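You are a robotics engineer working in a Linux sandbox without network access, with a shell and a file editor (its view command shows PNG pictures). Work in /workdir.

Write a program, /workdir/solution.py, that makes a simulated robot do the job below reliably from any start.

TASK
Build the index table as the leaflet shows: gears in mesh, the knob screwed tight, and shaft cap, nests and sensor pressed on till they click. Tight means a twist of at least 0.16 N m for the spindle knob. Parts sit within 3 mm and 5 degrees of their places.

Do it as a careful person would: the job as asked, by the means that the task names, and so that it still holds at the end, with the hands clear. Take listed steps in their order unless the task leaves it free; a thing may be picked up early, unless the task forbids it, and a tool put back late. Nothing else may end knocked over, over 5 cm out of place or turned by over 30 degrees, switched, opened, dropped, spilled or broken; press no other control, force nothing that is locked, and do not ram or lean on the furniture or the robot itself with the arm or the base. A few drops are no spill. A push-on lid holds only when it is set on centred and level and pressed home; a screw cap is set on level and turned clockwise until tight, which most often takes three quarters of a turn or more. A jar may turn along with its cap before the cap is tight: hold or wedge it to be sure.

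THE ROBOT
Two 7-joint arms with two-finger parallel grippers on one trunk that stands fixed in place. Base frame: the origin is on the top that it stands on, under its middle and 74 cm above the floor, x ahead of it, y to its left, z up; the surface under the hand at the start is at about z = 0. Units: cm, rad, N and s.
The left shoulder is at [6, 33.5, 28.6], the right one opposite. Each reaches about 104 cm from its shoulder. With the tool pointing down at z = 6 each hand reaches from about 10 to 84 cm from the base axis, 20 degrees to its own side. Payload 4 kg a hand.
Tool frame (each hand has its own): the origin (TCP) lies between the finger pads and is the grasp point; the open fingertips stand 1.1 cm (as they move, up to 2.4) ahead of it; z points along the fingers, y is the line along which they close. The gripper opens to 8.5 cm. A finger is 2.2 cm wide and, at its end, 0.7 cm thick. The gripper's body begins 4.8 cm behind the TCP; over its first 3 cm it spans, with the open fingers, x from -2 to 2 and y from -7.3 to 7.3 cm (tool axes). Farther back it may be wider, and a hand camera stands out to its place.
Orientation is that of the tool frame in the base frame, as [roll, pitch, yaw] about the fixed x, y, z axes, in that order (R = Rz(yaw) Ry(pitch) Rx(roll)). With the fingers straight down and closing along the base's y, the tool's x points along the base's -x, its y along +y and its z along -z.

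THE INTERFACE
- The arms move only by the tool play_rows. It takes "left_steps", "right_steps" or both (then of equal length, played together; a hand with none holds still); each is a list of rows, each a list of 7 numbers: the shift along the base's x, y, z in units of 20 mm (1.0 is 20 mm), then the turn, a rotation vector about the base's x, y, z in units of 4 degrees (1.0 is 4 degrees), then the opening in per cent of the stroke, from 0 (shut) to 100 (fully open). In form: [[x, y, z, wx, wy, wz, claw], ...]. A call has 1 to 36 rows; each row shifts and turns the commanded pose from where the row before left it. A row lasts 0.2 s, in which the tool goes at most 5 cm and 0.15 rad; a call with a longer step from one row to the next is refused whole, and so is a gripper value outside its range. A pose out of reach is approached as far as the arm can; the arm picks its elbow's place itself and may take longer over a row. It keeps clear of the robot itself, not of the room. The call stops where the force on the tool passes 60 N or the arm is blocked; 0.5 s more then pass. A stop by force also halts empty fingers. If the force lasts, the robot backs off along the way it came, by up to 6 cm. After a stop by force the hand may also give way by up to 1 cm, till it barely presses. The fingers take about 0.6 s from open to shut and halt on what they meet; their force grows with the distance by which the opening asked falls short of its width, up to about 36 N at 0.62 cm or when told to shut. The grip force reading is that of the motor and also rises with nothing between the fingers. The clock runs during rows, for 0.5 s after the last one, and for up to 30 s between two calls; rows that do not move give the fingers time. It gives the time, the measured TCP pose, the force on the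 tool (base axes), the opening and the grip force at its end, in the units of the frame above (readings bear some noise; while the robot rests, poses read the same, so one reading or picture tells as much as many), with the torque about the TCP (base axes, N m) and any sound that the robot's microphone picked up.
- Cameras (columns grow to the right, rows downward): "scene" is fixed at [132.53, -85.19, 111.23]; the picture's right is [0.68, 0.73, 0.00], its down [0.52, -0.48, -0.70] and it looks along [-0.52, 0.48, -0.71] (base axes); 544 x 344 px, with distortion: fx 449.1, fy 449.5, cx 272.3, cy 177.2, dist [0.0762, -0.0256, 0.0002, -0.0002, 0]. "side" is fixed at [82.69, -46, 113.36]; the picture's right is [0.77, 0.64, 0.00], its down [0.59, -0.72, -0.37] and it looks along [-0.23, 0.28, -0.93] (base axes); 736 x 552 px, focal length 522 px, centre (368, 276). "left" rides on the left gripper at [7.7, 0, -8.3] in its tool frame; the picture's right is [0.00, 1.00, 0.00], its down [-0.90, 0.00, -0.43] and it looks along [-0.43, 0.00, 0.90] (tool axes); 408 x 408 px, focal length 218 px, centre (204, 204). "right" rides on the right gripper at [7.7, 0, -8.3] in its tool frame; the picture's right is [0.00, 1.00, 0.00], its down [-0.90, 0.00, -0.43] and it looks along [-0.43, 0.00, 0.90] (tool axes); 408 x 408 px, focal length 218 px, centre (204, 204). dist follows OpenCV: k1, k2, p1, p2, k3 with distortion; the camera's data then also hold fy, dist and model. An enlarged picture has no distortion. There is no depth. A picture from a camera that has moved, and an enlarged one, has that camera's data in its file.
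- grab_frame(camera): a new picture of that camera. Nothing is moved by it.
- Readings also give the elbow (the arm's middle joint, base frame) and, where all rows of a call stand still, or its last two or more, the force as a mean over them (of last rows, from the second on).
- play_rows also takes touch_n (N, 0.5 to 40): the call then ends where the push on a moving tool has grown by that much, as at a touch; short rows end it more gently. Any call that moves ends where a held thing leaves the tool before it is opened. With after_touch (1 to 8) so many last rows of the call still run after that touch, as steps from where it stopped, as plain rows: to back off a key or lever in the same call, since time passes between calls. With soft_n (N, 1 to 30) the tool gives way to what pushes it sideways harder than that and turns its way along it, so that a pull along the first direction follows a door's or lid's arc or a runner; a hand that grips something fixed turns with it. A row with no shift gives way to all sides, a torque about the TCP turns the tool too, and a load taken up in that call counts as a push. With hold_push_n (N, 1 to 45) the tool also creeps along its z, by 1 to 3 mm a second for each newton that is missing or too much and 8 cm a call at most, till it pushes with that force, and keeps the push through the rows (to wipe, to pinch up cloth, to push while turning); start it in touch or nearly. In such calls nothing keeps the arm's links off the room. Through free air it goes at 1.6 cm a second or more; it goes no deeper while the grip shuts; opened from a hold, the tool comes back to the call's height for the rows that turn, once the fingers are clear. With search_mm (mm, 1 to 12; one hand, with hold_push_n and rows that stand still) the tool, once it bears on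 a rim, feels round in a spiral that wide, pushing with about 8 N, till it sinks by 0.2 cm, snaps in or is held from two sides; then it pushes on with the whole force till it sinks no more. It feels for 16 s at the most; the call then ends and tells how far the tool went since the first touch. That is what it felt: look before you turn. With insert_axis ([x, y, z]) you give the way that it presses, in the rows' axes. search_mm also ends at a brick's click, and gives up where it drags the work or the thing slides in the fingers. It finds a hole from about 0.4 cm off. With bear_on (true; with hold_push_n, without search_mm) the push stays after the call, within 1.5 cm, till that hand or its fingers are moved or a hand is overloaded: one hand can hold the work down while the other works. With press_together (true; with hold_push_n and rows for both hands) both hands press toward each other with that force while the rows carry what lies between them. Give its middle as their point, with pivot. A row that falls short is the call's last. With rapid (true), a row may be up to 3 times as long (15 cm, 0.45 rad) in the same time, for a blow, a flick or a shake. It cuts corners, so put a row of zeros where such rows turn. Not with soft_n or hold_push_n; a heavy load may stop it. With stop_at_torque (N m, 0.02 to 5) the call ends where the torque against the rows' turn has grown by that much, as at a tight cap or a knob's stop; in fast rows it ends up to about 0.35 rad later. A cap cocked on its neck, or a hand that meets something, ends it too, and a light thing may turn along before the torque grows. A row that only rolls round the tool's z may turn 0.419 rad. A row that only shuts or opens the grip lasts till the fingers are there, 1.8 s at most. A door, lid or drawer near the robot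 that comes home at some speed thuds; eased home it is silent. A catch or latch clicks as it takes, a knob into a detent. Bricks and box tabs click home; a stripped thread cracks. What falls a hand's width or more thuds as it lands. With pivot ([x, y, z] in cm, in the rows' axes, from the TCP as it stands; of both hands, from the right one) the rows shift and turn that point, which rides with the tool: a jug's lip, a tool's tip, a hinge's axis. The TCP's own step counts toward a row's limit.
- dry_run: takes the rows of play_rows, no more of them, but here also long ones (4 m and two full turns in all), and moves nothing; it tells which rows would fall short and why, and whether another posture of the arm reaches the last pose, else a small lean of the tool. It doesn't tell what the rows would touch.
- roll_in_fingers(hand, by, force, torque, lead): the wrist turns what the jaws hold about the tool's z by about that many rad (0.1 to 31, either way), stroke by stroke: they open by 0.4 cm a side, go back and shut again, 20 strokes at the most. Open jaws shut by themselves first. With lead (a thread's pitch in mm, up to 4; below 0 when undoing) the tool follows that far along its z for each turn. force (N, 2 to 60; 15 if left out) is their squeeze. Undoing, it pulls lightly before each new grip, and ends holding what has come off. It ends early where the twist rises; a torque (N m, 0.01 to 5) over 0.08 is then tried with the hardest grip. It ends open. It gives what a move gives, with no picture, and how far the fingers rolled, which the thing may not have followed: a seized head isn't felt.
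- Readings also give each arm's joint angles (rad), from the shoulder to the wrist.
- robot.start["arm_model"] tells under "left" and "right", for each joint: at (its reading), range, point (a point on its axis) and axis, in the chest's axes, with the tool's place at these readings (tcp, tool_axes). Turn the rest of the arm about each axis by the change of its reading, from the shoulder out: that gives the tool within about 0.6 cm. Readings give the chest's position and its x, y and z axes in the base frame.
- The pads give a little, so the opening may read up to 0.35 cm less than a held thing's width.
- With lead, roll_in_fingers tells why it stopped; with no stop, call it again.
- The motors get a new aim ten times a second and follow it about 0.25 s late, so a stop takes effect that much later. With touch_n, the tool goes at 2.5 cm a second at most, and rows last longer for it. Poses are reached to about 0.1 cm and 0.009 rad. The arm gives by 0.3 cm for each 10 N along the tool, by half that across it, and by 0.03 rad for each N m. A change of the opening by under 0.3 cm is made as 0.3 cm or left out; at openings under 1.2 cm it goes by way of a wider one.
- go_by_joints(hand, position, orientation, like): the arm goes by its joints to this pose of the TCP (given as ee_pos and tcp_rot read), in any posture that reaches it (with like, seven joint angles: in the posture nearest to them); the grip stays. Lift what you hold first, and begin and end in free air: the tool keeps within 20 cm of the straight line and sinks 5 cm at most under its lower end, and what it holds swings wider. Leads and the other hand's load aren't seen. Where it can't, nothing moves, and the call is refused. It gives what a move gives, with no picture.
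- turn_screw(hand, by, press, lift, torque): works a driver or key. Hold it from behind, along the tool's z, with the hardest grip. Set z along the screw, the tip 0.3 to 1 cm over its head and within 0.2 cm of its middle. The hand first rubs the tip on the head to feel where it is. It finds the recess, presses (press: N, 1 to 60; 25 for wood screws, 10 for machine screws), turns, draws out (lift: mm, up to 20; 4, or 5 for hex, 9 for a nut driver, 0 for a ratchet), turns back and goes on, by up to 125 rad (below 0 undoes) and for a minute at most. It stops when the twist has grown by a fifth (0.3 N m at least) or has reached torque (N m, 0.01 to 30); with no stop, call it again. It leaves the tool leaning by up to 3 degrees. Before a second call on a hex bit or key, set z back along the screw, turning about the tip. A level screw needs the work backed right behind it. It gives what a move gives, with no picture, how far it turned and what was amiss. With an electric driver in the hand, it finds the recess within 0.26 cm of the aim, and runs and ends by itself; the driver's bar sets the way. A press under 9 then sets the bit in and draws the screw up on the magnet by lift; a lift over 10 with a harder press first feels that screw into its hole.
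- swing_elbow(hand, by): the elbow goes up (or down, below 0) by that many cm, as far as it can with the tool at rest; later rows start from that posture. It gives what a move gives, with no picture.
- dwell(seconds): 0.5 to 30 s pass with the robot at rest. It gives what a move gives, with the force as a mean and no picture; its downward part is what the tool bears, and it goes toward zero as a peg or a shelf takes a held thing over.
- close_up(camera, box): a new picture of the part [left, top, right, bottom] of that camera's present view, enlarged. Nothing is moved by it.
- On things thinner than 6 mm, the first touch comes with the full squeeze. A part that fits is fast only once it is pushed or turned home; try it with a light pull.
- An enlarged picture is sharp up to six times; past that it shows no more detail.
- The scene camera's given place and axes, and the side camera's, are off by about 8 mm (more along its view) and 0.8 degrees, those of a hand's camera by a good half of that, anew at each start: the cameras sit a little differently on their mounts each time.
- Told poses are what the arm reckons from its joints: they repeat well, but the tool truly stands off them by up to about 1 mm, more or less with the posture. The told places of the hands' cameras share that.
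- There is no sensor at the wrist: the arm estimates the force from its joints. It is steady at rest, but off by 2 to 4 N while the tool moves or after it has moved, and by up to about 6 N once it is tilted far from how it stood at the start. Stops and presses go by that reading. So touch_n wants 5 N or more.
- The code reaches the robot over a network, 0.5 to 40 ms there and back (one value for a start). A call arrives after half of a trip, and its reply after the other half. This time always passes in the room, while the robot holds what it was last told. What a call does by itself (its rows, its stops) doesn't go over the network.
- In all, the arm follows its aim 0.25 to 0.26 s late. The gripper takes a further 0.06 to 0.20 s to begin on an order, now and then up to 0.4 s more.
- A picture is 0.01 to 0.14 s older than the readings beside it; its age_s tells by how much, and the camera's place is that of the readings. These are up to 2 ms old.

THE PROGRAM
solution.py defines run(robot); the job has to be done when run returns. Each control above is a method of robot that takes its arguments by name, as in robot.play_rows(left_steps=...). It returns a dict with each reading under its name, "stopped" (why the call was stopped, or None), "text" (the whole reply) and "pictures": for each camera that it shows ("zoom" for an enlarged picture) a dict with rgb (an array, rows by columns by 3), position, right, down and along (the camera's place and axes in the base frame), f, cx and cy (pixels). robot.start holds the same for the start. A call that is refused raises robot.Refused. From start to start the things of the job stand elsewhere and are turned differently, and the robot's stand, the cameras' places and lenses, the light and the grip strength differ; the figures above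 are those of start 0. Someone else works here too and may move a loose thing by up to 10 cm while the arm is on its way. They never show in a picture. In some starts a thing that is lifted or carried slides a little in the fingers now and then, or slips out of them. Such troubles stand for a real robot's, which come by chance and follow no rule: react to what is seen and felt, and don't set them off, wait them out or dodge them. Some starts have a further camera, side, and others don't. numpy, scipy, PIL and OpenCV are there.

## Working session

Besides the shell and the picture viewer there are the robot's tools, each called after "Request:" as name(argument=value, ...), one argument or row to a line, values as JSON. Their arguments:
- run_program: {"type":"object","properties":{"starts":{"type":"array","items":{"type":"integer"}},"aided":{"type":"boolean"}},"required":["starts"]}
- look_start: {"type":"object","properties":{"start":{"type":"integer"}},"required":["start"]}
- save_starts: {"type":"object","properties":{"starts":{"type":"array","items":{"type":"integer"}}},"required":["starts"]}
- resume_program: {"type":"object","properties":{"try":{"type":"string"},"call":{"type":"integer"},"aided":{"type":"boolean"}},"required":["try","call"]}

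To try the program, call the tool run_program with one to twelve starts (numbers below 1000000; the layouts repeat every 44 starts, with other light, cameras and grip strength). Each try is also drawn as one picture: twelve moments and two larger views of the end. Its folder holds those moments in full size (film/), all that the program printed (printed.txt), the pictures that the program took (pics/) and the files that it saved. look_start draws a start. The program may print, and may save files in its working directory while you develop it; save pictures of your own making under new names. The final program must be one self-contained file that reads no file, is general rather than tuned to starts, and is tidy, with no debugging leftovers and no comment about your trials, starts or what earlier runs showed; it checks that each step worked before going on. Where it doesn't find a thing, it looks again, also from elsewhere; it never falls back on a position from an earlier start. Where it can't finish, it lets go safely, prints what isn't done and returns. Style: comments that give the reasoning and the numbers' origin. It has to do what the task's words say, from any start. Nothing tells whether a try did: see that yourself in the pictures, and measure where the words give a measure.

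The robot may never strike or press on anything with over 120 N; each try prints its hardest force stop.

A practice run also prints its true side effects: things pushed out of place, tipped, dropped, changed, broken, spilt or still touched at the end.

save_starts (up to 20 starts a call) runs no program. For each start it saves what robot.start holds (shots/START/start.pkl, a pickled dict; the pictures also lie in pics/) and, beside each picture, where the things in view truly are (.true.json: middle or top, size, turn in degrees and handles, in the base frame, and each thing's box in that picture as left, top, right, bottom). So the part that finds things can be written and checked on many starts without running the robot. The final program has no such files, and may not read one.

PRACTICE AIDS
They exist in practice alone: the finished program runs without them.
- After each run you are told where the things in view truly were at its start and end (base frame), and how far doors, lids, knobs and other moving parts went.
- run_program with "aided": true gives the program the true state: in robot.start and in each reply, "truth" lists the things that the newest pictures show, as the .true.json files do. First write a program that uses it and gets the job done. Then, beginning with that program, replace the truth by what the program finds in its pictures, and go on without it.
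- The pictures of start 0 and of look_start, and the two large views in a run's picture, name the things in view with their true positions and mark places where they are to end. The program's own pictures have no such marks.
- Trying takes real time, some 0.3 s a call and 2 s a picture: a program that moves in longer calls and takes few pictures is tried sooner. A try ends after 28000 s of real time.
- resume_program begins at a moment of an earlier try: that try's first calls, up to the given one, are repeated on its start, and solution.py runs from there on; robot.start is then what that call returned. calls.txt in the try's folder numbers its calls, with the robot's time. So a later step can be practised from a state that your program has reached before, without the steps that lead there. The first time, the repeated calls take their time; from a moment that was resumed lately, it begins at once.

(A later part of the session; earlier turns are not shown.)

```bash
cd /workdir; cat src/30_body.py; cat src/50_look.py
```

```text
# ---------------------------------------------------------------- the robot's shape and reach

CAMERA = Pose(np.array([7.7, 0.0, -8.3]), np.array([[0, 1, 0], [-0.9026, 0, -0.4304], [-0.4304, 0, 0.9026]]).T)
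FULL_GAP = 8.5

# The trunk as balls (x, y, z, radius): its foot, the clamp on it and the pole that leans back.
TRUNK = np.array([(0, 0, 2.2, 5.5), (0, 0, 6, 5.0), *((x, 0, 11, 3.8) for x in (0, -4, -8)),
                  *((x, y, 10.8, 2.0) for x in (3.7, 6.2) for y in (-1.3, 1.3)),
                  *((-0.29 * (z - 12), 0, z, 3.2) for z in range(14, 90, 4))], float)

# The arm as (link, height with the arm stretched upright, radius); the joints' housings are the thick spots.
ARM_BALLS = np.array([(0, 3, 4.3), (0, 8, 5.2), (0, 13, 5.0), (0, 18, 5.2), (0, 23, 6.2), (0, 28.6, 7.4),
                      (1, 35, 6.8), (1, 42, 5.8), (2, 49.6, 5.2), (2, 57, 5.8), (2, 64, 6.8), (2, 70.7, 7.6),
                      (3, 77, 6.6), (3, 84, 5.2), (4, 91.5, 4.6), (4, 97, 5.4), (4, 102.1, 6.4),
                      (5, 107, 5.4), (5, 112, 4.2), (6, 116.5, 4.2), (6, 121, 4.2), (6, 124.5, 3.9)])
COLUMN, FOREARM, WRIST = 7, 14, 17      # where these begin among the balls; the column all but stands still


def tip_ahead(gap):
    """How far the fingertips stand ahead of the TCP: they swing on links 5.7 long, from 1.1 ahead
    when open to 2.4 when shut."""
    return 1.1 + 0.93 * (np.sqrt(5.7 ** 2 - (gap / 2 - 0.5) ** 2) - 4.3)


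def hand_balls(gap):
    """The hand in the tool's frame: the wrist's module, the camera and the fingers' links, which
    are the first twelve, then the pads."""
    tip, half = tip_ahead(gap), gap / 2
    balls = [(5.6, y, -15.3, 2.3) for y in (-3, 0, 3)] + [(8.6, 0, -9.8, 2.4)]
    for side in (1, -1):
        balls += [(0, side * 3.6, -7.5, 2.5), (0, side * (3.2 + 0.5 * half), tip - 7.4, 2.1),
                  (0, side * (2.0 + 0.8 * half), tip - 5.4, 2.0), (0, side * (half + 1.3), tip - 3.6, 1.6)]
    for side, x in grid((1, -1), (-0.7, 0, 0.7)):
        balls += [(x, side * (half + 0.9), tip - back, 0.8) for back in (2.4, 1.5)]
        balls += [(x, side * (half + 0.4), tip - 0.45, 0.45)]
    return np.array(balls)


class Chain:
    """An arm's kinematics, from the told model turned back to all joints at 0."""

    def __init__(self, start, side):
        model = start["arm_model"][side]
        chest = Pose(np.array(start["chest position"], float), np.array(start["chest axes"], float).T)
        self.axis = np.array(model["axis"]) @ chest.axes.T
        self.axis /= norm(self.axis)[:, None]
        self.point, self.limits = chest(model["point"]), np.array(model["range"])
        turns, shifts = (part[0] for part in self.links(-np.array([model["at"]])))
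        self.axis = np.einsum("kij,kj->ki", turns, self.axis)
        self.point = np.einsum("kij,kj->ki", turns, self.point) + shifts
        self.tool = Pose(shifts[6], turns[6]) * chest * Pose(np.array(model["tcp"]), np.array(model["tool_axes"]).T)
        self.shoulder = np.r_[self.point[0, :2], self.point[1, 2]]

    def links(self, joints):
        turn, shift, turns, shifts = np.eye(3)[None], np.zeros((1, 3)), [], []
        for axis, point, angle in zip(self.axis, self.point, joints.T):
            own = spin(axis, angle)
            shift = shift + np.einsum("nij,nj->ni", turn, point - own @ point)
            turn = turn @ own
            turns.append(turn)
            shifts.append(shift)
        return np.stack(turns, 1), np.stack(shifts, 1)

    def forward(self, joints):
        turns, shifts = self.links(np.atleast_2d(joints))
        return turns[:, 6] @ self.tool.at + shifts[:, 6], turns[:, 6] @ self.tool.axes

    def inverse(self, places, axes):
        """Joints for tool poses, and which poses are in reach. The third joint is kept at 0, so
        the elbow stands straight above the line from shoulder to wrist: clear of things on the
        bench and of the walls. A closed form, then Newton steps for the links' small offsets."""
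        places, axes = np.broadcast_arrays(np.reshape(places, (-1, 3, 1)), np.reshape(axes, (-1, 3, 3)))
        places = places[..., 0]
        upper, fore = np.diff(self.point[[1, 3, 5], 2])
        wrist = places - (self.tool.at[2] - self.point[5, 2]) * axes[:, :, 2] - self.shoulder
        q = np.zeros((len(wrist), 7))
        bend = ((wrist ** 2).sum(1) - upper ** 2 - fore ** 2) / (2 * upper * fore)
        q[:, 0] = np.arctan2(wrist[:, 1], wrist[:, 0])
        q[:, 3] = np.arccos(np.clip(bend, -1, 0.99))
        q[:, 1] = (np.arctan2(norm(wrist[:, :2]), wrist[:, 2])
                   - np.arctan2(fore * np.sin(q[:, 3]), upper + fore * np.cos(q[:, 3])))
        rest = (spin(UP, q[:, 0]) @ spin((0, 1, 0), q[:, 1] + q[:, 3])).transpose(0, 2, 1) @ axes @ self.tool.axes.T
        way = np.where(rest[:, 0, 2] >= 0, 1, -1)
        q[:, 4] = np.arctan2(way * rest[:, 1, 2], way * rest[:, 0, 2])
        q[:, 5] = way * np.arccos(np.clip(rest[:, 2, 2], -1, 1))
        q[:, 6] = np.arctan2(way * rest[:, 2, 1], -way * rest[:, 2, 0])
        q *= np.sign(self.axis[:, 1] + self.axis[:, 2])
        for _ in range(4):
            turns, shifts = self.links(q)
            tip = turns[:, 6] @ self.tool.at + shifts[:, 6]
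            left = axes @ (turns[:, 6] @ self.tool.axes).transpose(0, 2, 1)
            error = np.c_[places - tip, 15 * (left - left.transpose(0, 2, 1))[:, (2, 0, 1), (1, 2, 0)]]
            about = np.einsum("nkij,kj->nki", turns, self.axis)
            through = np.einsum("nkij,kj->nki", turns, self.point) + shifts
            effect = np.concatenate([np.cross(about, tip[:, None] - through), 30 * about], 2)
            effect[:, 2] = 0
            step = effect @ np.linalg.solve(effect.transpose(0, 2, 1) @ effect + 0.5 * np.eye(6), error[..., None])
            q += np.clip(step[..., 0], -0.3, 0.3)
        # A nearly straight elbow or wrist makes small tool moves into large joint moves.
        straight = (np.abs(q[:, 5]) < 0.2) & ((np.abs(q[:, 4]) > 0.5) | (np.abs(q[:, 1]) < 0.4))
        usable = (self.slack(q) > 0.08) & (q[:, 3] > 0.3) & ~straight
        return q, (norm(error) < 0.1) & usable

    def slack(self, joints):
        return np.minimum(joints - self.limits[:, 0], self.limits[:, 1] - joints).min(-1)

    def balls(self, joints, in_tool):
        """Balls round the arm, and those given in the tool's frame, for each set of joints."""
        turns, shifts = self.links(np.atleast_2d(joints))
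        link = np.r_[ARM_BALLS[:, 0].astype(int), np.full(len(in_tool), 6)]
        upright = np.vstack([self.point[0] * (1, 1, 0) + ARM_BALLS[:, 1:2] * UP, self.tool(in_tool[:, :3])])
        centres = np.einsum("nkij,kj->nki", turns[:, link], upright) + shifts[:, link]
        radii = np.broadcast_to(np.r_[ARM_BALLS[:, 2], in_tool[:, 3]], centres.shape[:2])
        return np.dstack([centres, radii])


# ---------------------------------------------------------------- measuring and searching

def calibration_stands(arm):
    """Three poses over the spindle, as far turned from each other as can be, and one a step aside."""
    plate = arm.bench.plate
    toward = (arm.chain.shoulder - plate.at) * (1, 1, 0)
    toward /= norm(toward)
    headings = np.arctan2(toward[1], toward[0]) + span(2.2, 0.1)
    stands = []
    for back in (0, 4, 8, 12, 16):
        place = plate.at + back * toward + 18 * UP
        free = headings[arm.rate(place, fingers_down(headings), 0 * UP, [FULL_GAP]) > -1]
        if len(free) and np.ptp(free) > 2:
            stands = [Pose(place, fingers_down(heading)) for heading in free[[0, len(free) // 2, -1]]]
            break
    if not stands:
        raise Trouble(f"the {arm.side} hand can't get over the plate")
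    stands.sort(key=lambda pose: arm.chain.inverse(pose.at, pose.axes)[0][0, 6] * -arm.joints[6])
    steps = 9 * ring(1, 0)[:, 0] + 4 * UP
    worth = arm.rate(stands[-1].at + steps, stands[-1].axes, 0 * UP, [FULL_GAP]) + 0.02 * steps @ stands[-1].axes[:, 0]
    return stands + [stands[-1].moved(steps[worth.argmax()])] * int(worth.max() > -np.inf)


def calibrate(arm):
    """Measures the plate and the camera's mount together. Turning the hand about its own axis
    moves the mount's error round the plate, which stays."""
    plate = arm.bench.plate
    sightings = []

    def misfit(values):
        errors = []
        for view, points, pixels in sightings:
            view.mount(values[:6])
            errors.append((view.pixel(arm.bench.plate.moved(values[6:9], values[9:])(points)) - pixels).ravel())
        # A camera sits within about 0.4 and 0.008 of its told place, the bench within 0.1 of level 0.
        spread = (0.4, 0.4, 0.4, 0.008, 0.008, 0.008, 3, 3, 0.05, 0.002, 0.002, 0.1)
        return np.r_[np.concatenate(errors), 2 * values / spread]

    def sight(view, wire, pose):
        if view.support(wire, pose) > SURE:
            placed = placed_wire(wire, pose)
            shown = view.shown(placed)
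            sightings.append((view, wire[shown, 0], view.pixel(placed[shown, 0])))
            return True
        return False

    good = 0
    for stand in calibration_stands(arm):
        arm.travel(stand)
        view = arm.zoom(plate((1.5, 0, PLATE_TOP)), 15)
        view.solids = []        # the plate's rough place must not hide its true edges
        pose = match_plate(view, plate)
        if not sight(view, PLATE_WIRE, pose):
            continue
        view = arm.zoom(pose(SPINDLE_TOP * UP), 2.5)
        wire = np.vstack([SPINDLE_WIRE, flanks(0.595, 8.0, 10.3, pose.inverse()(view.pose.at))])
        pose = view.search(wire, [pose], 0.4, 0.02)
        good += sight(view, wire, view.refine(wire, pose, (0.1, 0.1, *[FIXED] * 4)))
        fit = least_squares(misfit, np.zeros(12), x_scale="jac")
        arm.mount, plate = fit.x[:6], arm.bench.plate.moved(fit.x[6:9], fit.x[9:])
    if good < 3:
        raise Trouble(f"the {arm.side} camera doesn't make out the plate")
    arm.plate = plate


def open_bench(view, bench):
    """The pixels in which bare bench or a new part is to be expected."""
    known = [part.balls() for part in bench.parts]
    spindle = [[*bench.plate((0, 0, z)), 1.0] for z in range(3, 13)]
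    solids = [solid + (0, 0, 0, 0.5) for solid in bench.solids()]
    pixels = grid(*map(np.arange, view.size[::-1]))[:, ::-1]
    on_bench = bench.inset(view.ground(pixels, 0)).reshape(view.size[::-1]) > 1
    return on_bench & view.open_pixels(0, np.vstack([view.balls, spindle, *known]) + (0, 0, 0, 0.35), solids)


def blobs(view, clear):
    """Coloured patches among the clear pixels, the widest first: colour, pixel, width in cm."""
    found, block = [], np.ones((3, 3))
    for colour in dict.fromkeys(kind.colour for kind in KINDS):
        # Closing joins up a ring's glints, opening drops the fringes along other things' edges.
        mask = cv2.morphologyEx((view.coloured(colour) & clear).astype(np.uint8), cv2.MORPH_CLOSE, block)
        _, _, stats, centres = cv2.connectedComponentsWithStats(cv2.morphologyEx(mask, cv2.MORPH_OPEN, block))
        for (left, top, wide, high, area), centre in zip(stats[1:], centres[1:]):
            scale = view.scale(view.ground(centre, 1.0))
            if area > max(0.8 * scale ** 2, 0.2 * max(wide, high) ** 2):    # the cap covers 2.5 square cm
                found.append((colour, np.array([left + wide / 2, top + high / 2]) - 0.5, max(wide, high) / scale))
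    return sorted(found, key=lambda blob: -blob[2])


def identify(arm, view, colour, pixel, width):
    """The part that a blob of a wide picture shows, from an enlarged one; None if none fits."""
    kinds = [kind for kind in KINDS if kind.colour == colour and 0.9 * kind.radius < width < 4 * kind.radius + 3]
    if not kinds:
        return None
    close = arm.zoom(view.ground(pixel, 1.0), 1.2 * max(kind.radius + kind.height / 2 for kind in kinds) + 1)

    def guess(kind, yaw=0.0, tilt=0.0):
        level = kind.lift(tilt) if tilt else 0.8 * kind.body[0][1]
        return kind.resting(view.ground(pixel, level) * (1, 1, 0), yaw, tilt)

    fits, kind = {kind: match_part(close, guess(kind), 1.0 + 0.3 * kind.radius) for kind in kinds}, arm.bench.wanted
    if kind in kinds and arm.bench.missing([kind]) and max(fit for _, fit in fits.values()) < 0.8:
        ways = [(0.0, 0.0), (0.0, 0.2)] if kind.wide else WAYS
        part, fit = match_best(close, [guess(kind, *way) for way in ways], 1.0 + 0.3 * (kind.radius + kind.height))
        fits[kind] = part, fit * convincing(close, part)
    part, fit = max(fits.values(), key=lambda each: each[1])
    return part if fit > SURE else None


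def take_stock(arm):
    """Brings the list of loose parts up to date with a wide picture, which it gives back."""
    view, bench = arm.look(), arm.bench
    clear = open_bench(view, bench)
    if clear.mean() > 0.05:
        view.balance(clear)
        arm.bench_tint = view.bench_tint
    for part in bench.loose:
        if view.sees(part.face()).all() and view.sample(view.coloured("bench"), part.face()).mean() > 0.7:
            bench.forget(part)
    for colour, pixel, width in blobs(view, open_bench(view, bench)):
        spot = view.ground(pixel, 1.0)
        if any(norm((spot - part.middle)[:2]) < part.kind.radius for part in bench.loose):
            continue
        part = identify(arm, view, colour, pixel, width)
        if part:
            bench.loose = [p for p in bench.loose if norm(p.spot - part.spot) > p.kind.radius] + [part]
    return view


def search_top(arm, middle, radius):
    """Looks for the wanted part on a flat top; on one not twice as wide it can only lie flat. Grey on
    grey makes no blob, so its wire is tried wherever its colour shows and there is room for it.
    Its own post leaves it room, as it may be caught on that."""
    bench, kind = arm.bench, arm.bench.wanted
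    at_home = Part(kind, bench.plate * next(seat.home for seat in SEATS if seat.kind is kind))
    shifts, ball = grid(span(radius, 0.2), span(radius, 0.2), [0.0]), 0.8 * kind.radius
    shifts = shifts[np.abs(bench.distance(middle + shifts + ball * UP, at_home) - ball) < 0.03]
    if not len(shifts):
        return
    view = arm.zoom(middle, radius + 1 + kind.radius * (radius < 3))
    shifts = shifts[view.sees(middle + shifts + UP)]
    view.balls, guesses = view.balls[:0], []
    for yaw, tilt in WAYS if radius > 2 * kind.radius else WAYS[:2]:
        guess = kind.resting(middle, yaw, tilt)
        coloured = shifts[view.sample(view.coloured(kind.colour), guess.face() + shifts[:, None]).mean(1) > 0.4]
        if len(coloured):
            poses = [kind.resting(middle, yaw + aside, tilt).pose for aside in (0, 0.3, -0.3)]
            guesses.append(Part(kind, view.scan(guess.wire, poses, coloured, 0.2)))
    part, fit = match_best(view, guesses, 0.3) if guesses else (None, 0.0)
    if fit > SURE - 0.15:
        view = arm.zoom(part.middle, kind.reach + 1)
        part, fit = match_best(view, [part, part.flipped()], 0.3)
        if fit > SURE + 0.05 and convincing(view, part):
            bench.loose.append(part)


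def visible(camera, points, balls, solids):
    """Which points a hand camera shows well: off the picture's rim, near and not too flat."""
    local, rays = camera.inverse()(points), points - camera.at
    good = (np.abs(local[:, :2]).max(1) < 0.85 * local[:, 2]) & (norm(rays) < 62) & (-rays[:, 2] > 0.6 * norm(rays))
    good[good] = in_sight(camera.at, points[good], balls, solids)
    return good


def best_lookout(arm, cells, worth, random):
    """Among random poses the one from which the arm's camera shows the most of the cells' worth."""
    count, bench = 250, arm.bench
    target = cells[random.choice(len(cells), count, p=worth / worth.sum())]
    places = target + random.normal(size=(count, 3)) * (14, 14, 0) + random.uniform(20, 40, (count, 1)) * UP
    toward = arm.chain.shoulder - places
    headings = np.arctan2(toward[:, 1], toward[:, 0]) + random.uniform(-1.5, 1.5, count)
    axes = fingers_down(headings, random.uniform(-0.9, 0.3, count))
    joints, fine = arm.chain.inverse(places, axes)
    fine &= (arm.clearance(joints, arm.in_tool(), TALLEST) > (HAND_ROOM + 1, LINK_ROOM)).all(1)
    fine &= np.abs(joints[:, 6]) < SWIVEL
    fine &= joints[:, 0] * np.sign(arm.chain.shoulder[1]) < PAST_TRUNK
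    fixed, solids, best = np.vstack([TRUNK, arm.other.balls_at_rest()]), bench.solids(), (0.0, None)
    for k in np.flatnonzero(fine):
        pose = Pose(places[k], axes[k])
        balls = np.vstack([fixed, arm.chain.balls(joints[k], hand_balls(arm.gap))[0]]) + (0, 0, 0, 1)
        gain = worth[visible(arm.camera(pose), cells, balls, solids)].sum()
        gain /= 4 + np.abs(joints[k] - arm.joints).max()
        if gain > best[0]:
            best = (gain, pose)
    return best
```

```bash
cd /workdir; cat src/40_arm.py
```

```text
# ---------------------------------------------------------------- the bench and the arms

TALLEST = 5.2       # no loose part, seen or not, is taller
HOVER = 9.0         # the hand travels at least so far above where it takes a part
HAND_ROOM, LINK_ROOM = 2.5, 0.8     # kept free on the way; the balls round the links are generous already
SWIVEL = 2.3        # with the last joint turned further, the arm swings its elbow out to spare it
PAST_TRUNK = 1.9    # with the first joint turned further inward, the arm has to get round the trunk's pole
GUARD = 0.9         # the robot's own guard keeps the hands this much farther off the arms' columns


class Bench:
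    """What stands where."""

    def __init__(self, plate, leaflet):
        self.plate, self.leaflet, self.loose = plate, leaflet, []
        self.filled = []        # the seats that have their part
        self.turn = 0.0         # of the table, from the plate's axes
        self.wanted = None      # the kind that is next; only that is looked for lying any way up
        self.squeeze = 0.0      # by how much the hand may cut into the balls round it, which are up to 0.6 too wide

    @property
    def parts(self):
        return self.loose + [Part(seat.kind, self.plate * seat.pose(self.turn)) for seat in self.filled]

    def tops(self, near):
        """The flat tops that a part can have fallen on near a point, each as its middle and the
        radius that it lies within. The arm may go on for 20 before it notices the loss."""
        tops = [(part.pose(part.kind.body[0][1] * UP), part.kind.radius) for part in self.parts if not part.tilt]
        tops.append((self.plate((*PLATE_CORNERS.mean(0), PLATE_TOP)), 13.0))
        return [(middle, radius) for middle, radius in tops if norm((middle - near)[:2]) < radius + 20]

    def missing(self, kinds):
        known = [part.kind for part in self.parts]
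        return any(known.count(kind) < kind.count for kind in kinds)

    def loose_of(self, kind):
        """One that has fallen on to the machine is in the way, so it alone is given."""
        parts = [part for part in self.loose if part.kind is kind]
        return [part for part in parts if part.spot[2] > PLATE_TOP - 0.5] or parts

    def forget(self, part):
        self.loose = [other for other in self.loose if other is not part]

    def solids(self):
        return [placed_solid(s, self.plate) for s in PLATE_SOLIDS + WALLS] + [placed_solid(LEAFLET_SOLID, self.leaflet)]

    def distance(self, points, gripped=None):
        """From the points to the nearest thing on the bench, or to a wall. What of a gripped part
        and of the post in it fits between the fingers doesn't count."""
        posts = [(*self.plate((x, y, 0))[:2], radius, top) for x, y, radius, top in PLATE_POSTS]
        posts = np.array(posts + [post for part in self.parts for post in part.posts()])
        if gripped:
            wide = posts[:, 2] > gripped.kind.width / 2 + 0.15
            posts = posts[(wide & (not gripped.tilt)) | (norm(posts[:, :2] - gripped.middle[:2]) > 0.5)]
        aside = norm(points[..., None, :2] - posts[:, :2]) - posts[:, 2]
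        above = points[..., 2:] - posts[:, 3]
        nearest = np.hypot(np.maximum(aside, 0), np.maximum(above, 0)).min(-1)
        for solid in self.solids():
            nearest = np.minimum(nearest, (points @ solid[:, :3].T - solid[:, 3]).max(-1))
        return nearest

    def inset(self, points):
        """How far the points lie inside the bench's outline."""
        local = self.plate.inverse()(points)[..., :2]
        return np.minimum(local - BENCH_LOW, BENCH_HIGH - local).min(-1)


def between(balls, others):
    """The least distance of each ball from the other balls."""
    centres = balls[..., :3]
    squared = (centres ** 2).sum(-1)[..., None] - 2 * centres @ others[:, :3].T + (others[:, :3] ** 2).sum(-1)
    return (np.sqrt(np.maximum(squared, 0)) - balls[..., 3:] - others[:, 3]).min(-1)


@dataclass
class Stand:
    """A tool pose to work at, and the step from it back into free air."""
    pose: Pose
    rise: np.ndarray

    def backed(self, share=1.0):
        return self.pose.moved(share * self.rise)


class Link:
    """The robot's controls, and the newest readings that they gave."""

    def __init__(self, robot):
        self.robot, self.now, self.snaps = robot, robot.start, 0

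    def call(self, control, **arguments):
        try:
            self.now = {**self.now, **getattr(self.robot, control)(**arguments)}
        except self.robot.Refused as refusal:
            raise Refusal(f"{control} was refused: {refusal}") from None
        self.snaps += bool(re.search("heard:.*(snap|click)", self.now["text"]))
        if "out of reach" in self.now["text"]:
            self.now["stopped"] = self.now["stopped"] or "out of reach"
        return self.now


class Arm:
    def __init__(self, link, side):
        self.link, self.side, self.chain = link, side, Chain(link.now, side)
        self.bench = self.other = None
        self.aim, self.opening = self.pose, FULL_GAP        # as last ordered
        self.held = None                # a part, with its pose in the tool's frame
        self.mount = np.zeros(6)        # the correction of the camera's told place
        self.plate = None               # the plate as this arm measured it
        self.bench_tint = self.rest = None
        self.stand = None               # where it is at work, if not in free air
        self.failures = []              # tool poses at which it was stopped or got nowhere

    def reading(self, name):
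        return np.array(self.link.now[f"{self.side}_{name}"], float)

    @property
    def pose(self):
        return Pose(self.reading("ee_pos"), Rotation.from_euler("xyz", self.reading("tcp_rot")).as_matrix())

    @property
    def joints(self):
        return self.reading("joint angles")

    @property
    def gap(self):
        return float(self.reading("finger_gap"))

    def holds(self):
        """The pads give by up to 0.35, so a held part reads that much narrower at most."""
        return -0.6 < self.gap - self.held.kind.width < 0.4

    def in_tool(self):
        return np.vstack([hand_balls(self.gap)] + ([self.held.balls()] if self.held else []))

    def balls(self):
        return self.chain.balls(self.joints, self.in_tool())[0]

    def balls_at_rest(self):
        if self.rest is None:
            return self.balls()[:COLUMN]
        return self.chain.balls(self.chain.inverse(self.rest.at, self.rest.axes)[0], hand_balls(FULL_GAP)[:12])[0]

    # -------- what is in reach

    def clearance(self, joints, in_tool, floor, gripped=None, other=None):
        """For each set of joints the least room round the hand, and that round the arm's links.
        Unless its balls are given, the other arm is taken to be at rest."""
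        other = self.other.balls_at_rest() if other is None else other
        others, rooms = np.vstack([TRUNK, other[:COLUMN] + (0, 0, 0, GUARD), other[COLUMN:]]), []
        for batch in np.array_split(joints, len(joints) // 100 + 1):
            balls = self.chain.balls(batch, in_tool)
            room = np.minimum(self.bench.distance(balls[..., :3], gripped), balls[..., 2] - floor) - balls[..., 3]
            room = np.minimum(room, between(balls, others) - 0.5)
            own = between(balls[:, FOREARM:], balls[0, :COLUMN - 1]) - 0.5 - GUARD
            room[:, FOREARM:] = np.minimum(room[:, FOREARM:], own)
            rooms.append(np.c_[room[:, WRIST:].min(1), room[:, COLUMN:WRIST].min(1)])
        return np.vstack(rooms)

    def rate(self, places, axes, rises, gaps, gripped=None):
        """How good it is to work at each of these tool poses, coming straight from its rise, with
        the fingers at any of the gaps: the room, less a cost for strained joints and for an earlier
        failure there; -inf if it can't, or has failed there twice."""
        places, axes, rises = np.broadcast_arrays(*(np.reshape(each, (-1, 3, width))
                                                    for each, width in ((places, 1), (axes, 3), (rises, 1))))
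        failed = np.zeros(len(places))
        for pose in self.failures:
            failed += (norm(places[..., 0] - pose.at) < 2) & ((axes * pose.axes).sum((1, 2)) > 1 + 2 * np.cos(0.4))
        worth, live = np.full(len(places), -np.inf), np.flatnonzero(failed < 2)
        hand = np.vstack([hand_balls(gap) for gap in gaps])
        room, strain = np.full(len(places), 2.5), np.zeros(len(places))
        for share in (0, 1, 0.15, 0.4, 0.7) if rises.any() else (0,):
            if not len(live):
                return worth
            joints, fine = self.chain.inverse((places + share * rises)[live, :, 0], axes[live])
            fine &= np.abs(joints[:, 6]) < SWIVEL
            live, joints = live[fine], joints[fine]
            if len(live):
                # The fingertips may go down to the bench; all else keeps off it.
                free = self.clearance(joints, hand, -2.0, gripped)
                low = (self.chain.balls(joints, hand_balls(gaps[-1])[:12]) @ (0, 0, 1, -1))[:, COLUMN:].min(1)
                room[live] = np.minimum(room[live], free.min(1))
                # Strained are a straight elbow, a joint near its end, and an arm swung round behind the trunk.
                tight = [0.7 - joints[:, 3], 0.4 - self.chain.slack(joints), np.abs(joints[:, 0]) - PAST_TRUNK]
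                strain[live] = np.maximum(strain[live], 3 * np.maximum(tight, 0).sum(0) + 0.1 * joints[:, 6] ** 2)
                live = live[(free + self.bench.squeeze > (0.1, LINK_ROOM)).all(1) & (low > 0.3)]
        worth[live] = (room - strain - 2 * failed)[live]
        return worth

    # -------- moving

    def play(self, poses, **options):
        """One row to each pose; gives why the move was stopped, if it was. Rows count from the
        ordered pose, so that is kept track of; where the tool gave way or stopped, it is read."""
        rows, last = [], self.aim
        for pose in poses:
            turn = Rotation.from_matrix(pose.axes @ last.axes.T).as_rotvec()
            rows.append([*map(float, (pose.at - last.at) / 2), *map(float, np.degrees(turn) / 4),
                         float(100 * self.opening / FULL_GAP)])
            last = pose
        stopped = self.link.call("play_rows", **{f"{self.side}_steps": rows}, **options)["stopped"]
        self.aim = self.pose if stopped or "hold_push_n" in options else last
        return stopped

    def line(self, goal, step=3.0, **options):
        shift, turn = goal.at - self.aim.at, Rotation.from_matrix(goal.axes @ self.aim.axes.T).as_rotvec()
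        count = min(int(max(norm(shift) / step, norm(turn) / 0.13)) + 1, 36)
        return self.play([self.aim.moved(shift * k / count, turn * k / count) for k in range(1, count + 1)], **options)

    def set_gap(self, gap):
        self.opening = min(gap, FULL_GAP)
        self.play([self.aim])

    def sweep(self, a, b):
        """Postures along the straight way between two, so close that no ball can skip a thing."""
        return np.linspace(a, b, int(np.abs(b - a) @ (25, 25, 15, 20, 10, 10, 4)) + 2)

    def route(self, goal):
        """Postures that lead to the goal with room all round: straight, or else through a web of
        random postures whose legs are tested only when the shortest way wants them."""
        ends, random = np.array([self.joints, goal]), np.random.default_rng(0)
        room = partial(self.clearance, in_tool=self.in_tool(), floor=TALLEST, other=self.other.balls())
        at_ends = room(ends) - 0.3

        def clear(joints):
            """An end may be cramped; the room asked for grows with the way from it."""
            away = np.abs(joints[:, None] - ends)[..., :6].max(-1, keepdims=True)
            return (room(joints) > np.minimum((at_ends + growth * away).min(1), (HAND_ROOM, LINK_ROOM))).all(1)

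        for count, growth in ((0, 6), (150, 6), (400, 3), (900, 0)):
            nodes = np.vstack([ends, self.waypoints(ends, count, random)])
            nodes = nodes[clear(nodes)]
            free = lru_cache(None)(lambda a, b: clear(self.sweep(nodes[a], nodes[b])).all())
            if free(0, 1):
                return [goal]
            # Long legs cost extra, as they are seldom free; starting and stopping costs as much as 0.3 rad.
            moves = np.abs(nodes[:, None] - nodes)[..., :6].max(-1)
            cost = 0.3 + moves + 0.5 * moves ** 2
            for _ in range(count):
                before, way = dijkstra(cost, indices=1, return_predecessors=True)[1], [0]
                while before[way[-1]] >= 0:
                    way.append(before[way[-1]])
                if way[-1] != 1:
                    break
                blocked = next((leg for leg in zip(way, way[1:]) if not free(*leg)), None)
                if not blocked:
                    short = [0]
                    while short[-1] != 1:
                        short.append(next(k for k in way[::-1] if free(short[-1], k)))
                    return nodes[short[1:]]
                cost[blocked] = cost[blocked[::-1]] = np.inf
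        raise Cramped(f"the {self.side} arm finds no free way")

    def waypoints(self, ends, count, random):
        """Random postures near or between the ends, and folded ones with the fingers down, which
        pass over the leaflet and stay off the walls."""
        nodes = ends[0] + np.clip(random.uniform(-0.5, 1.5, (count, 1)), 0, 1) * (ends[1] - ends[0])
        spread = random.uniform(0.1, 0.7, (count, 1)) * (0.8, 0.7, 0, 0.8, 0.3, 0.6, 0.3)
        nodes += spread * random.normal(size=(count, 7))
        folded = nodes[::2]
        folded[:, 1], folded[:, 3] = random.uniform((-0.6, 0.8), (0.6, 2.3), (len(folded), 2)).T
        folded[:, 4], folded[:, 5] = 0.3 * folded[:, 4], np.pi - folded[:, 1] - folded[:, 3]
        usable = (self.chain.slack(nodes) > 0.15) & (nodes[:, 3] > 0.5) & (np.abs(nodes[:, 6]) < SWIVEL)
        usable &= np.abs(nodes[:, 5]) > 0.4     # it isn't to halt with two of the wrist's axes in line
        return nodes[usable] * (1, 1, 0, 1, 1, 1, 1)

    def swing(self, joints, splits=3):
        """Straight to a posture. Where that would bow out by 20 or sink by 5, the robot takes a way
        of its own, whatever stands there; so a wide arc is made in parts, as is a refused move."""
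        way = np.linspace(self.joints, joints, 11)
        places, axes = self.chain.forward(way)
        bow = norm(places - np.linspace(places[0], places[-1], len(way))).max()
        if bow < 14 and places[:, 2].min() > places[[0, -1], 2].min() - 3:
            try:
                reply = self.link.call("go_by_joints", hand=self.side, position=places[-1].tolist(),
                                       orientation=Rotation.from_matrix(axes[-1]).as_euler("xyz").tolist(),
                                       like=joints.tolist())
            except Refusal:
                if not splits:
                    raise
                splits -= 1
            else:
                self.aim = self.pose
                if reply["stopped"]:
                    raise Trouble(f"the {self.side} arm was stopped on its way: {reply['stopped']}")
                return
        # It halts near the middle, but not with two of the wrist's axes in line.
        self.swing(max(way[[5, 4, 6, 3, 7]], key=lambda posture: min(abs(posture[5]), 0.3)), splits)
        self.swing(joints, splits)

    def travel(self, goal):
        """To a tool pose in free air. It goes by joints, since rows let the elbow wander."""
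        joints, fine = self.chain.inverse(goal.at, goal.axes)
        if not fine[0]:
            raise Cramped(f"the {self.side} arm can't reach there")
        for posture in self.route(joints[0]):
            self.swing(posture)

    def approach(self, stand):
        try:
            self.travel(stand.backed())
        except Cramped:
            self.failures += [stand.pose] * 2
            raise
        self.stand = stand

    def fail(self, trouble):
        """Gives up at this stand, which makes others more likely to be chosen."""
        self.failures.append(self.stand.pose)
        raise Trouble(trouble)

    def back_out(self):
        """Back into free air, in the line along which it came."""
        if self.stand:
            rise = self.stand.rise
            if self.line(self.aim.moved(rise * (self.stand.backed().at[2] - self.aim.at[2]) / rise[2]), 2.0):
                raise Trouble(f"the {self.side} hand was stopped on its way up")
            self.stand = None

    def choose_rest(self):
        """Folded up beside its own column, where it is least in the other arm's way."""
        headings, heights = grid(span(2.6, 0.2), (24, 38, 46)).T
        places = self.chain.shoulder * (1, 1, 0) + np.c_[30 * np.cos(headings), 30 * np.sin(headings), heights]
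        axes = fingers_down(headings + np.pi)
        joints, fine = self.chain.inverse(places, axes)
        lack = np.maximum((HAND_ROOM + 1, LINK_ROOM) - self.clearance(joints, hand_balls(FULL_GAP), TALLEST), 0)
        outward = np.sign(self.chain.shoulder[1]) * 1.2
        best = np.argmin(np.where(fine, np.abs(headings - outward) + 0.01 * heights + 10 * lack.sum(1), np.inf))
        self.rest = Pose(places[best], axes[best])

    def park(self):
        if norm(self.pose.at - self.rest.at) > 2:
            self.travel(self.rest)

    # -------- looking

    def camera(self, pose=None):
        return (pose or self.pose) * CAMERA

    def view(self, picture):
        hidden = [TRUNK + (0, 0, 0, 0.5), self.other.balls() + (0, 0, 0, 0.5),
                  self.chain.balls(self.joints, hand_balls(self.gap))[0]]
        return View(picture, self.mount, np.vstack(hidden), self.bench.solids(), self.bench_tint)

    def look(self):
        return self.view(self.link.call("grab_frame", camera=self.side)["pictures"][self.side])

    def zoom(self, point, radius):
        """An enlarged picture of what lies within the radius of a point."""
        wide = self.link.robot.start["pictures"][self.side]
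        size, local = len(wide["rgb"]), self.camera().inverse()(point)
        depth = max(local[2], 1.0)
        half = np.clip(wide["f"] * radius / depth, size / 12, size / 2)     # sharp up to six times
        middle = np.clip(local[:2] / depth * wide["f"] + (wide["cx"], wide["cy"]), half, size - half)
        corners = [int(round(value)) for value in (*(middle - half), *(middle + half))]
        return self.view(self.link.call("close_up", camera=self.side, box=corners)["pictures"]["zoom"])
```

```bash
cd /workdir; sed -n 1,260p src/60_job.py
```

```text
# ---------------------------------------------------------------- the job

OPEN_BY = 1.1                   # the gap beyond a part's width; hand and part are each known to 0.15
PAD = 1.1                       # half a finger's width
CARRY = SPINDLE_TOP + 4.5       # the height of a part's foot over the plate
BEARING_DROP = 2.0              # the palm would meet the spindle, so the bearing slides the last bit
SEATED = 0.3                    # a part that is caught on its post stands at least 0.7 too high
PUSH_FITS = (CAP, NEST, SENSOR)
LEANS = sorted(np.arange(-7, 6) * 0.16, key=abs)    # beyond these the camera or the wrist meets the bench
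SQUARE = 0.035                  # with the table turned by no more, the nests are within 0.2 of their places
TRIES = 16                      # a part that lies upside down and far off takes five


def gaps(kind):
    return [kind.width, kind.width + OPEN_BY]


def tipping(part, lean):
    """By how much this lean has to change to put a fallen part down upright, or else on its side;
    0 if the hand can't lean so far."""
    for tilt in (0.0, ON_SIDE):
        change = (part.tilt - tilt) * (-1 if lean > 0 else 1)
        if part.tilt > 1.2 * tilt and min(LEANS) <= lean + change <= max(LEANS):
            return change
    return 0.0


def grasps(part, lean=0.0, count=48):
    """Tool poses that take a part by its sides, low down, for headings all round; a leaning pad
    takes it by its lowest corner. On the small gear they put two teeth on each pad. On a fallen
    part the pads stay within its foot and its side, so that it can be set down on either."""
    kind, dip, level = part.kind, PAD * np.sin(lean), PAD * np.cos(lean)
    if part.flat:
        count = SMALL_TEETH if kind is SMALL_GEAR else count
        axes = fingers_down(part.yaw + 2 * np.pi * np.arange(count) / count, lean)
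        ahead = np.sign(lean) * min(abs(dip), kind.radius - 0.2 - level) if tipping(part, lean) else dip
        tips = part.spot + ahead * np.cross(axes[:, :, 1], UP) + (kind.floor + 0.25 + abs(dip)) * UP
    else:       # the fingers can close only along its one level diameter
        headings = part.yaw + np.pi * (lean > 0) + np.array([0] if tipping(part, lean) else [0, np.pi])
        axes = fingers_down(headings, lean)
        ahead = PAD * axes[:, :, 2] @ part.frame.axes[:, 0]
        tips = part.frame(np.c_[ahead, 0 * ahead, kind.floor + 0.2 + np.abs(ahead)])
        tips[:, 2] = np.maximum(tips[:, 2], part.spot[2] + 0.2 + abs(dip))
    return tips - tip_ahead(kind.width) * axes[:, :, 2], axes


def best_stand(arm, part, lean=0.0, slant=0.0, count=48):
    """The best of these grasps and its worth. The hand comes from above, and slant from behind."""
    places, axes = grasps(part, lean, count)
    rises = HOVER * UP - slant * np.cross(axes[:, :, 1], UP)
    worth = arm.rate(places, axes, rises, gaps(part.kind), part)
    best = worth.argmax()
    return worth[best], Stand(Pose(places[best], axes[best]), rises[best])


class Job:
    def __init__(self, robot):
        self.link = Link(robot)
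        self.arms = left, right = [Arm(self.link, side) for side in ("left", "right")]
        left.other, right.other = right, left
        self.random = np.random.default_rng(0)
        self.bench = self.active = None
        self.lost_at = None     # where a part last went missing
        self.touched = False    # whether the machine may have changed since the last look at it

    def use(self, arm):
        """Only one arm works at a time; the other waits out of its way."""
        if arm is not self.active:
            arm.other.park()
            self.active = arm
        return arm

    def find_bench(self):
        """True fits score over 1.0 for the plate and 0.6 for the leaflet, of 2 at the most. For
        other views the hands rise and turn on the spot, which is safe wherever things stand."""
        pictures, views = self.link.now["pictures"], []
        for spare in (0.15, 0.15, 0.1, 0.0, -0.15):
            balls = np.vstack([TRUNK] + [arm.balls() for arm in self.arms])
            views += [View(picture, balls=balls + (0, 0, 0, 0.4 if name in ("left", "right") else 1.0))
                      for name, picture in pictures.items()]
            plate, plate_fit = find_plate(views)
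            leaflet, leaflet_fit = find_leaflet(views, plate)
            if plate_fit > 1.0 + spare and leaflet_fit > 0.6 + spare:
                break
            for arm in self.arms:
                arm.line(arm.aim.moved(4 * UP))
                arm.swing(arm.joints - (0, 0, 0, 0, 0, 0, 0.7) * np.sign(arm.joints))
            pictures = {name: self.link.call("grab_frame", camera=name)["pictures"][name] for name in pictures}
        else:
            raise Missing("the base plate and the leaflet can't be found")
        self.bench, self.lost_at = Bench(plate, leaflet), plate.at
        for arm in self.arms:
            arm.bench = self.bench
        for arm in self.arms:
            arm.choose_rest()

    def calibrate(self):
        """An arm that fails in this can still fetch parts for the other."""
        for arm in 2 * sorted(self.arms, key=lambda arm: norm(arm.pose.at - self.bench.plate.at)):
            try:
                if not arm.plate:
                    calibrate(self.use(arm))
                    self.bench.plate = Pose.flat(*arm.plate.at[:2], 0, arm.plate.yaw)
            except Trouble as trouble:
                report(trouble)
        if not any(arm.plate for arm in self.arms):
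            raise Missing("neither hand camera makes out the base plate")

    def search(self, kinds):
        """Looks over the bench, place by place, till no part of these kinds is missing. A single
        one may have fallen, so the tops of the machine and of the other parts are searched as well."""
        bench = self.bench
        tops = bench.tops(self.lost_at) if len(kinds) == 1 and not kinds[0].wide else []
        cells = bench.plate(grid(*(np.arange(low + 2, high, 3.0) for low, high in zip(BENCH_LOW, BENCH_HIGH)), [1.0]))
        cells = np.vstack([cells[bench.distance(cells) > 1]]
                          + [middle + ring(0.6 * radius, 1.0)[::6, 0] for middle, radius in tops])
        # Parts lie within reach of the work; one that was moved or has fallen is seldom over 15 from there.
        worth = np.exp(-(norm(cells - bench.plate.at) / 45) ** 2)
        worth += 10 * (len(kinds) == 1) * np.exp(-(norm((cells - self.lost_at)[:, :2]) / 15) ** 2)
        for _ in range(14):
            if not bench.missing(kinds):
                return
            view = take_stock(self.active)
            for middle, radius in tops:
                if bench.missing(kinds) and visible(view.pose, middle[None] + UP, TRUNK, view.solids)[0]:
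                    search_top(self.active, middle, radius)
            if not bench.missing(kinds):
                return
            # A cell counts as seen if a part on it would show whole; a second look is still worth a little.
            around = [visible(view.pose, cells + step, view.balls, view.solids) for step in ring(2.0, 0)[::12, 0]]
            worth[np.all(around, 0)] *= 0.03
            choices = [(*best_lookout(arm, cells, worth, self.random), arm) for arm in self.arms]
            _, pose, arm = max(choices, key=lambda choice: choice[0] * (1.5 if choice[2] is self.active else 1))
            try:
                if pose:
                    self.use(arm).travel(pose)
            except Trouble as trouble:
                report(trouble)

    def overlooks(self):
        """Brings a calibrated hand to one view of the machine after another."""
        arm = self.active if self.active.plate else self.active.other
        if arm is self.active and norm((arm.pose.at - arm.plate.at)[:2]) < 13:
            yield arm
        for stand in calibration_stands(arm):
            self.use(arm).travel(stand)
            yield arm

    def survey(self, seat=None):
        """Measures the table's turn. Gives the seat's part if it shows on its post from any side."""
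        bench, measured, seen = self.bench, GEAR_SEAT not in self.bench.filled, None
        for arm in self.overlooks():
            if not measured:
                turn, fit = match_table(arm.zoom(arm.plate(7 * UP), 8.5), arm.plate, bench.filled)
                measured = fit > SURE
                bench.turn = turn if measured else bench.turn
            if seat and not seen:
                guess = Part(seat.kind, arm.plate * seat.pose(bench.turn))
                part, fit = match_seated(arm.zoom(guess.middle + 0.5 * UP, seat.kind.reach + 1.5), guess)
                seen = part if fit > SURE else None
            if measured and (seen or not seat):
                break
        return seen

    # -------- choosing

    def seat_ratings(self, seat):
        """The least lean with which an arm gets to the seat, and for each such arm how well it can
        set the part on with each of the grasps. The knob is rolled about the fingers, so they can't lean."""
        kind = seat.kind
        for lean in LEANS[:1 if kind is KNOB else 5]:
            ratings = {}
            for arm in (arm for arm in self.arms if arm.plate):
                part = Part(kind, arm.plate * seat.pose(self.bench.turn).moved(BEARING_DROP * (kind is BEARING) * UP))
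                worth = arm.rate(*grasps(part, lean), (CARRY - part.pose.at[2]) * UP, gaps(kind), part)
                if worth.max() > -np.inf:
                    ratings[arm] = worth
            if ratings:
                return lean, ratings
        raise Cramped(f"no arm reaches the place of the {kind.name}")

    def direct_plan(self, kind, lean, ratings):
        """The best arm, upright part, grasp and turn of the part at its seat."""
        best = (-np.inf, None)
        for (arm, at_seat), part in product(ratings.items(), self.bench.loose_of(kind)):
            if part.tilt:
                continue
            places, axes = grasps(part, lean)
            taking = arm.rate(places, axes, HOVER * UP, gaps(kind), part)
            turns = 2 * np.pi * np.arange(len(axes)) / len(axes)
            fits = np.abs(wrap(turns[:, None] - turns, kind.period or turns[1])) < 0.01
            worth = np.where(fits, taking[:, None] + at_seat, -np.inf) + (arm is self.active)
            i, j = np.unravel_index(worth.argmax(), worth.shape)
            if worth[i, j] > best[0]:
                best = (worth[i, j], (arm, part, Stand(Pose(places[i], axes[i]), HOVER * UP), turns[j] - turns[i]))
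        return best[1]

    def free_spot(self, arm, held, lean, takers):
        """A stand that puts a held part down with this lean: near the hand, with room for the fingers
        all round, and where one of the takers can take it straight from above, or tip it back."""
        bench, kind = self.bench, held.kind
        spots = bench.plate(grid(*(np.arange(low, high, 3.0) for low, high in zip(BENCH_LOW, BENCH_HIGH)), [0.0]))
        room = np.minimum(bench.distance(spots), bench.inset(spots)) - max(kind.radius + 1.5, kind.reach + 1, 5)
        for pose in arm.failures:
            room[norm(spots - pose.at) < 12] = 0
        feet = np.array([np.zeros(2)] + [each.chain.shoulder[:2] for each in self.arms])
        away = norm(spots[:, None, :2] - feet)
        reach = away[:, [1 + self.arms.index(taker) for taker in takers]]
        usable = (room > 0) & (away.min(1) > 12 + kind.radius) & ((reach > 28) & (reach < 64)).any(1)
        cost = 0.03 * norm(spots - arm.pose.at) + 0.02 * norm(spots - bench.plate.at) - 0.4 * np.minimum(room, 4)
        axes = fingers_down(np.arange(12) * np.pi / 6, lean)
        under = np.array([Part(kind, Pose(0 * UP, each) * held.pose).spot for each in axes])
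        for k in sorted(np.flatnonzero(usable), key=cost.__getitem__)[:150]:
            worth = arm.rate(spots[k] - under, axes, HOVER * UP, gaps(kind))
            stand = Stand(Pose((spots[k] - under)[worth.argmax()], axes[worth.argmax()]), HOVER * UP)
            part = Part(kind, stand.pose * held.pose).settled()
            onward = product(self.arms, (0.8, -0.8)) if part.tilt else product(takers, [0.0])
            if worth.max() > 0 and any(best_stand(taker, part, lean, count=6)[0] > 0 for taker, lean in onward):
                return stand
        return None

    def moving_plan(self, kind, takers):
        """An arm, part, grasp and free spot that bring a part of this kind within the takers' reach,
        or else within the easy reach of the arm itself. A fallen part is tipped back if that can be
        done where it lies; if its top is against something, it is first taken as if by that end,
        with the pads standing out over its foot. Coming at a slant gets under the trunk's clamp."""
        def plan(arm, part, grasp, lean, takers):
            spot = self.free_spot(arm, Part(kind, grasp.pose.inverse() * part.pose), lean, takers)
            return spot and (arm, part, grasp, spot)

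        parts = self.bench.loose_of(kind)
        holds = [(part, part) for part in parts] + [(part, part.flipped()) for part in parts if np.sin(part.tilt) > 0.6]
        options = []
        for slant, lean, arm, (part, as_if) in product((0, 7, -7), LEANS, self.arms, holds):
            worth, grasp = best_stand(arm, as_if, lean, slant)
            tip = tipping(part, lean) if as_if is part else 0.0
            good = worth > 1.5 and (tip or not part.tilt) and plan(arm, part, grasp, lean + tip, takers)
            if good:
                return good
            if worth > -np.inf:
                options.append((worth - 0.7 * abs(lean) + 4 * bool(tip), arm, part, grasp, lean + tip))
        options.sort(key=lambda option: -option[0])
        for (_, arm, part, grasp, lean), own in product(options[:6], (False, True)):
            good = plan(arm, part, grasp, lean, [arm] if own else takers)
            if good:
                return good
        raise Cramped(f"no arm can take the {kind.name}")

    # -------- handling

    def take(self, arm, part, grasp):
        """Looks at the part once more from above it, since it may have been moved, and picks it up."""
        kind, held, self.lost_at = part.kind, grasp.pose.inverse() * part.pose, part.spot
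        self.use(arm).set_gap(kind.width + OPEN_BY)
        arm.approach(grasp)
        take_stock(arm)
        seen = match_again(arm.zoom(part.middle, kind.radius + kind.height / 2 + 1), part)
        if not seen or part not in self.bench.loose:
            self.bench.forget(part)
            arm.fail(f"the {kind.name} isn't where it was")
```

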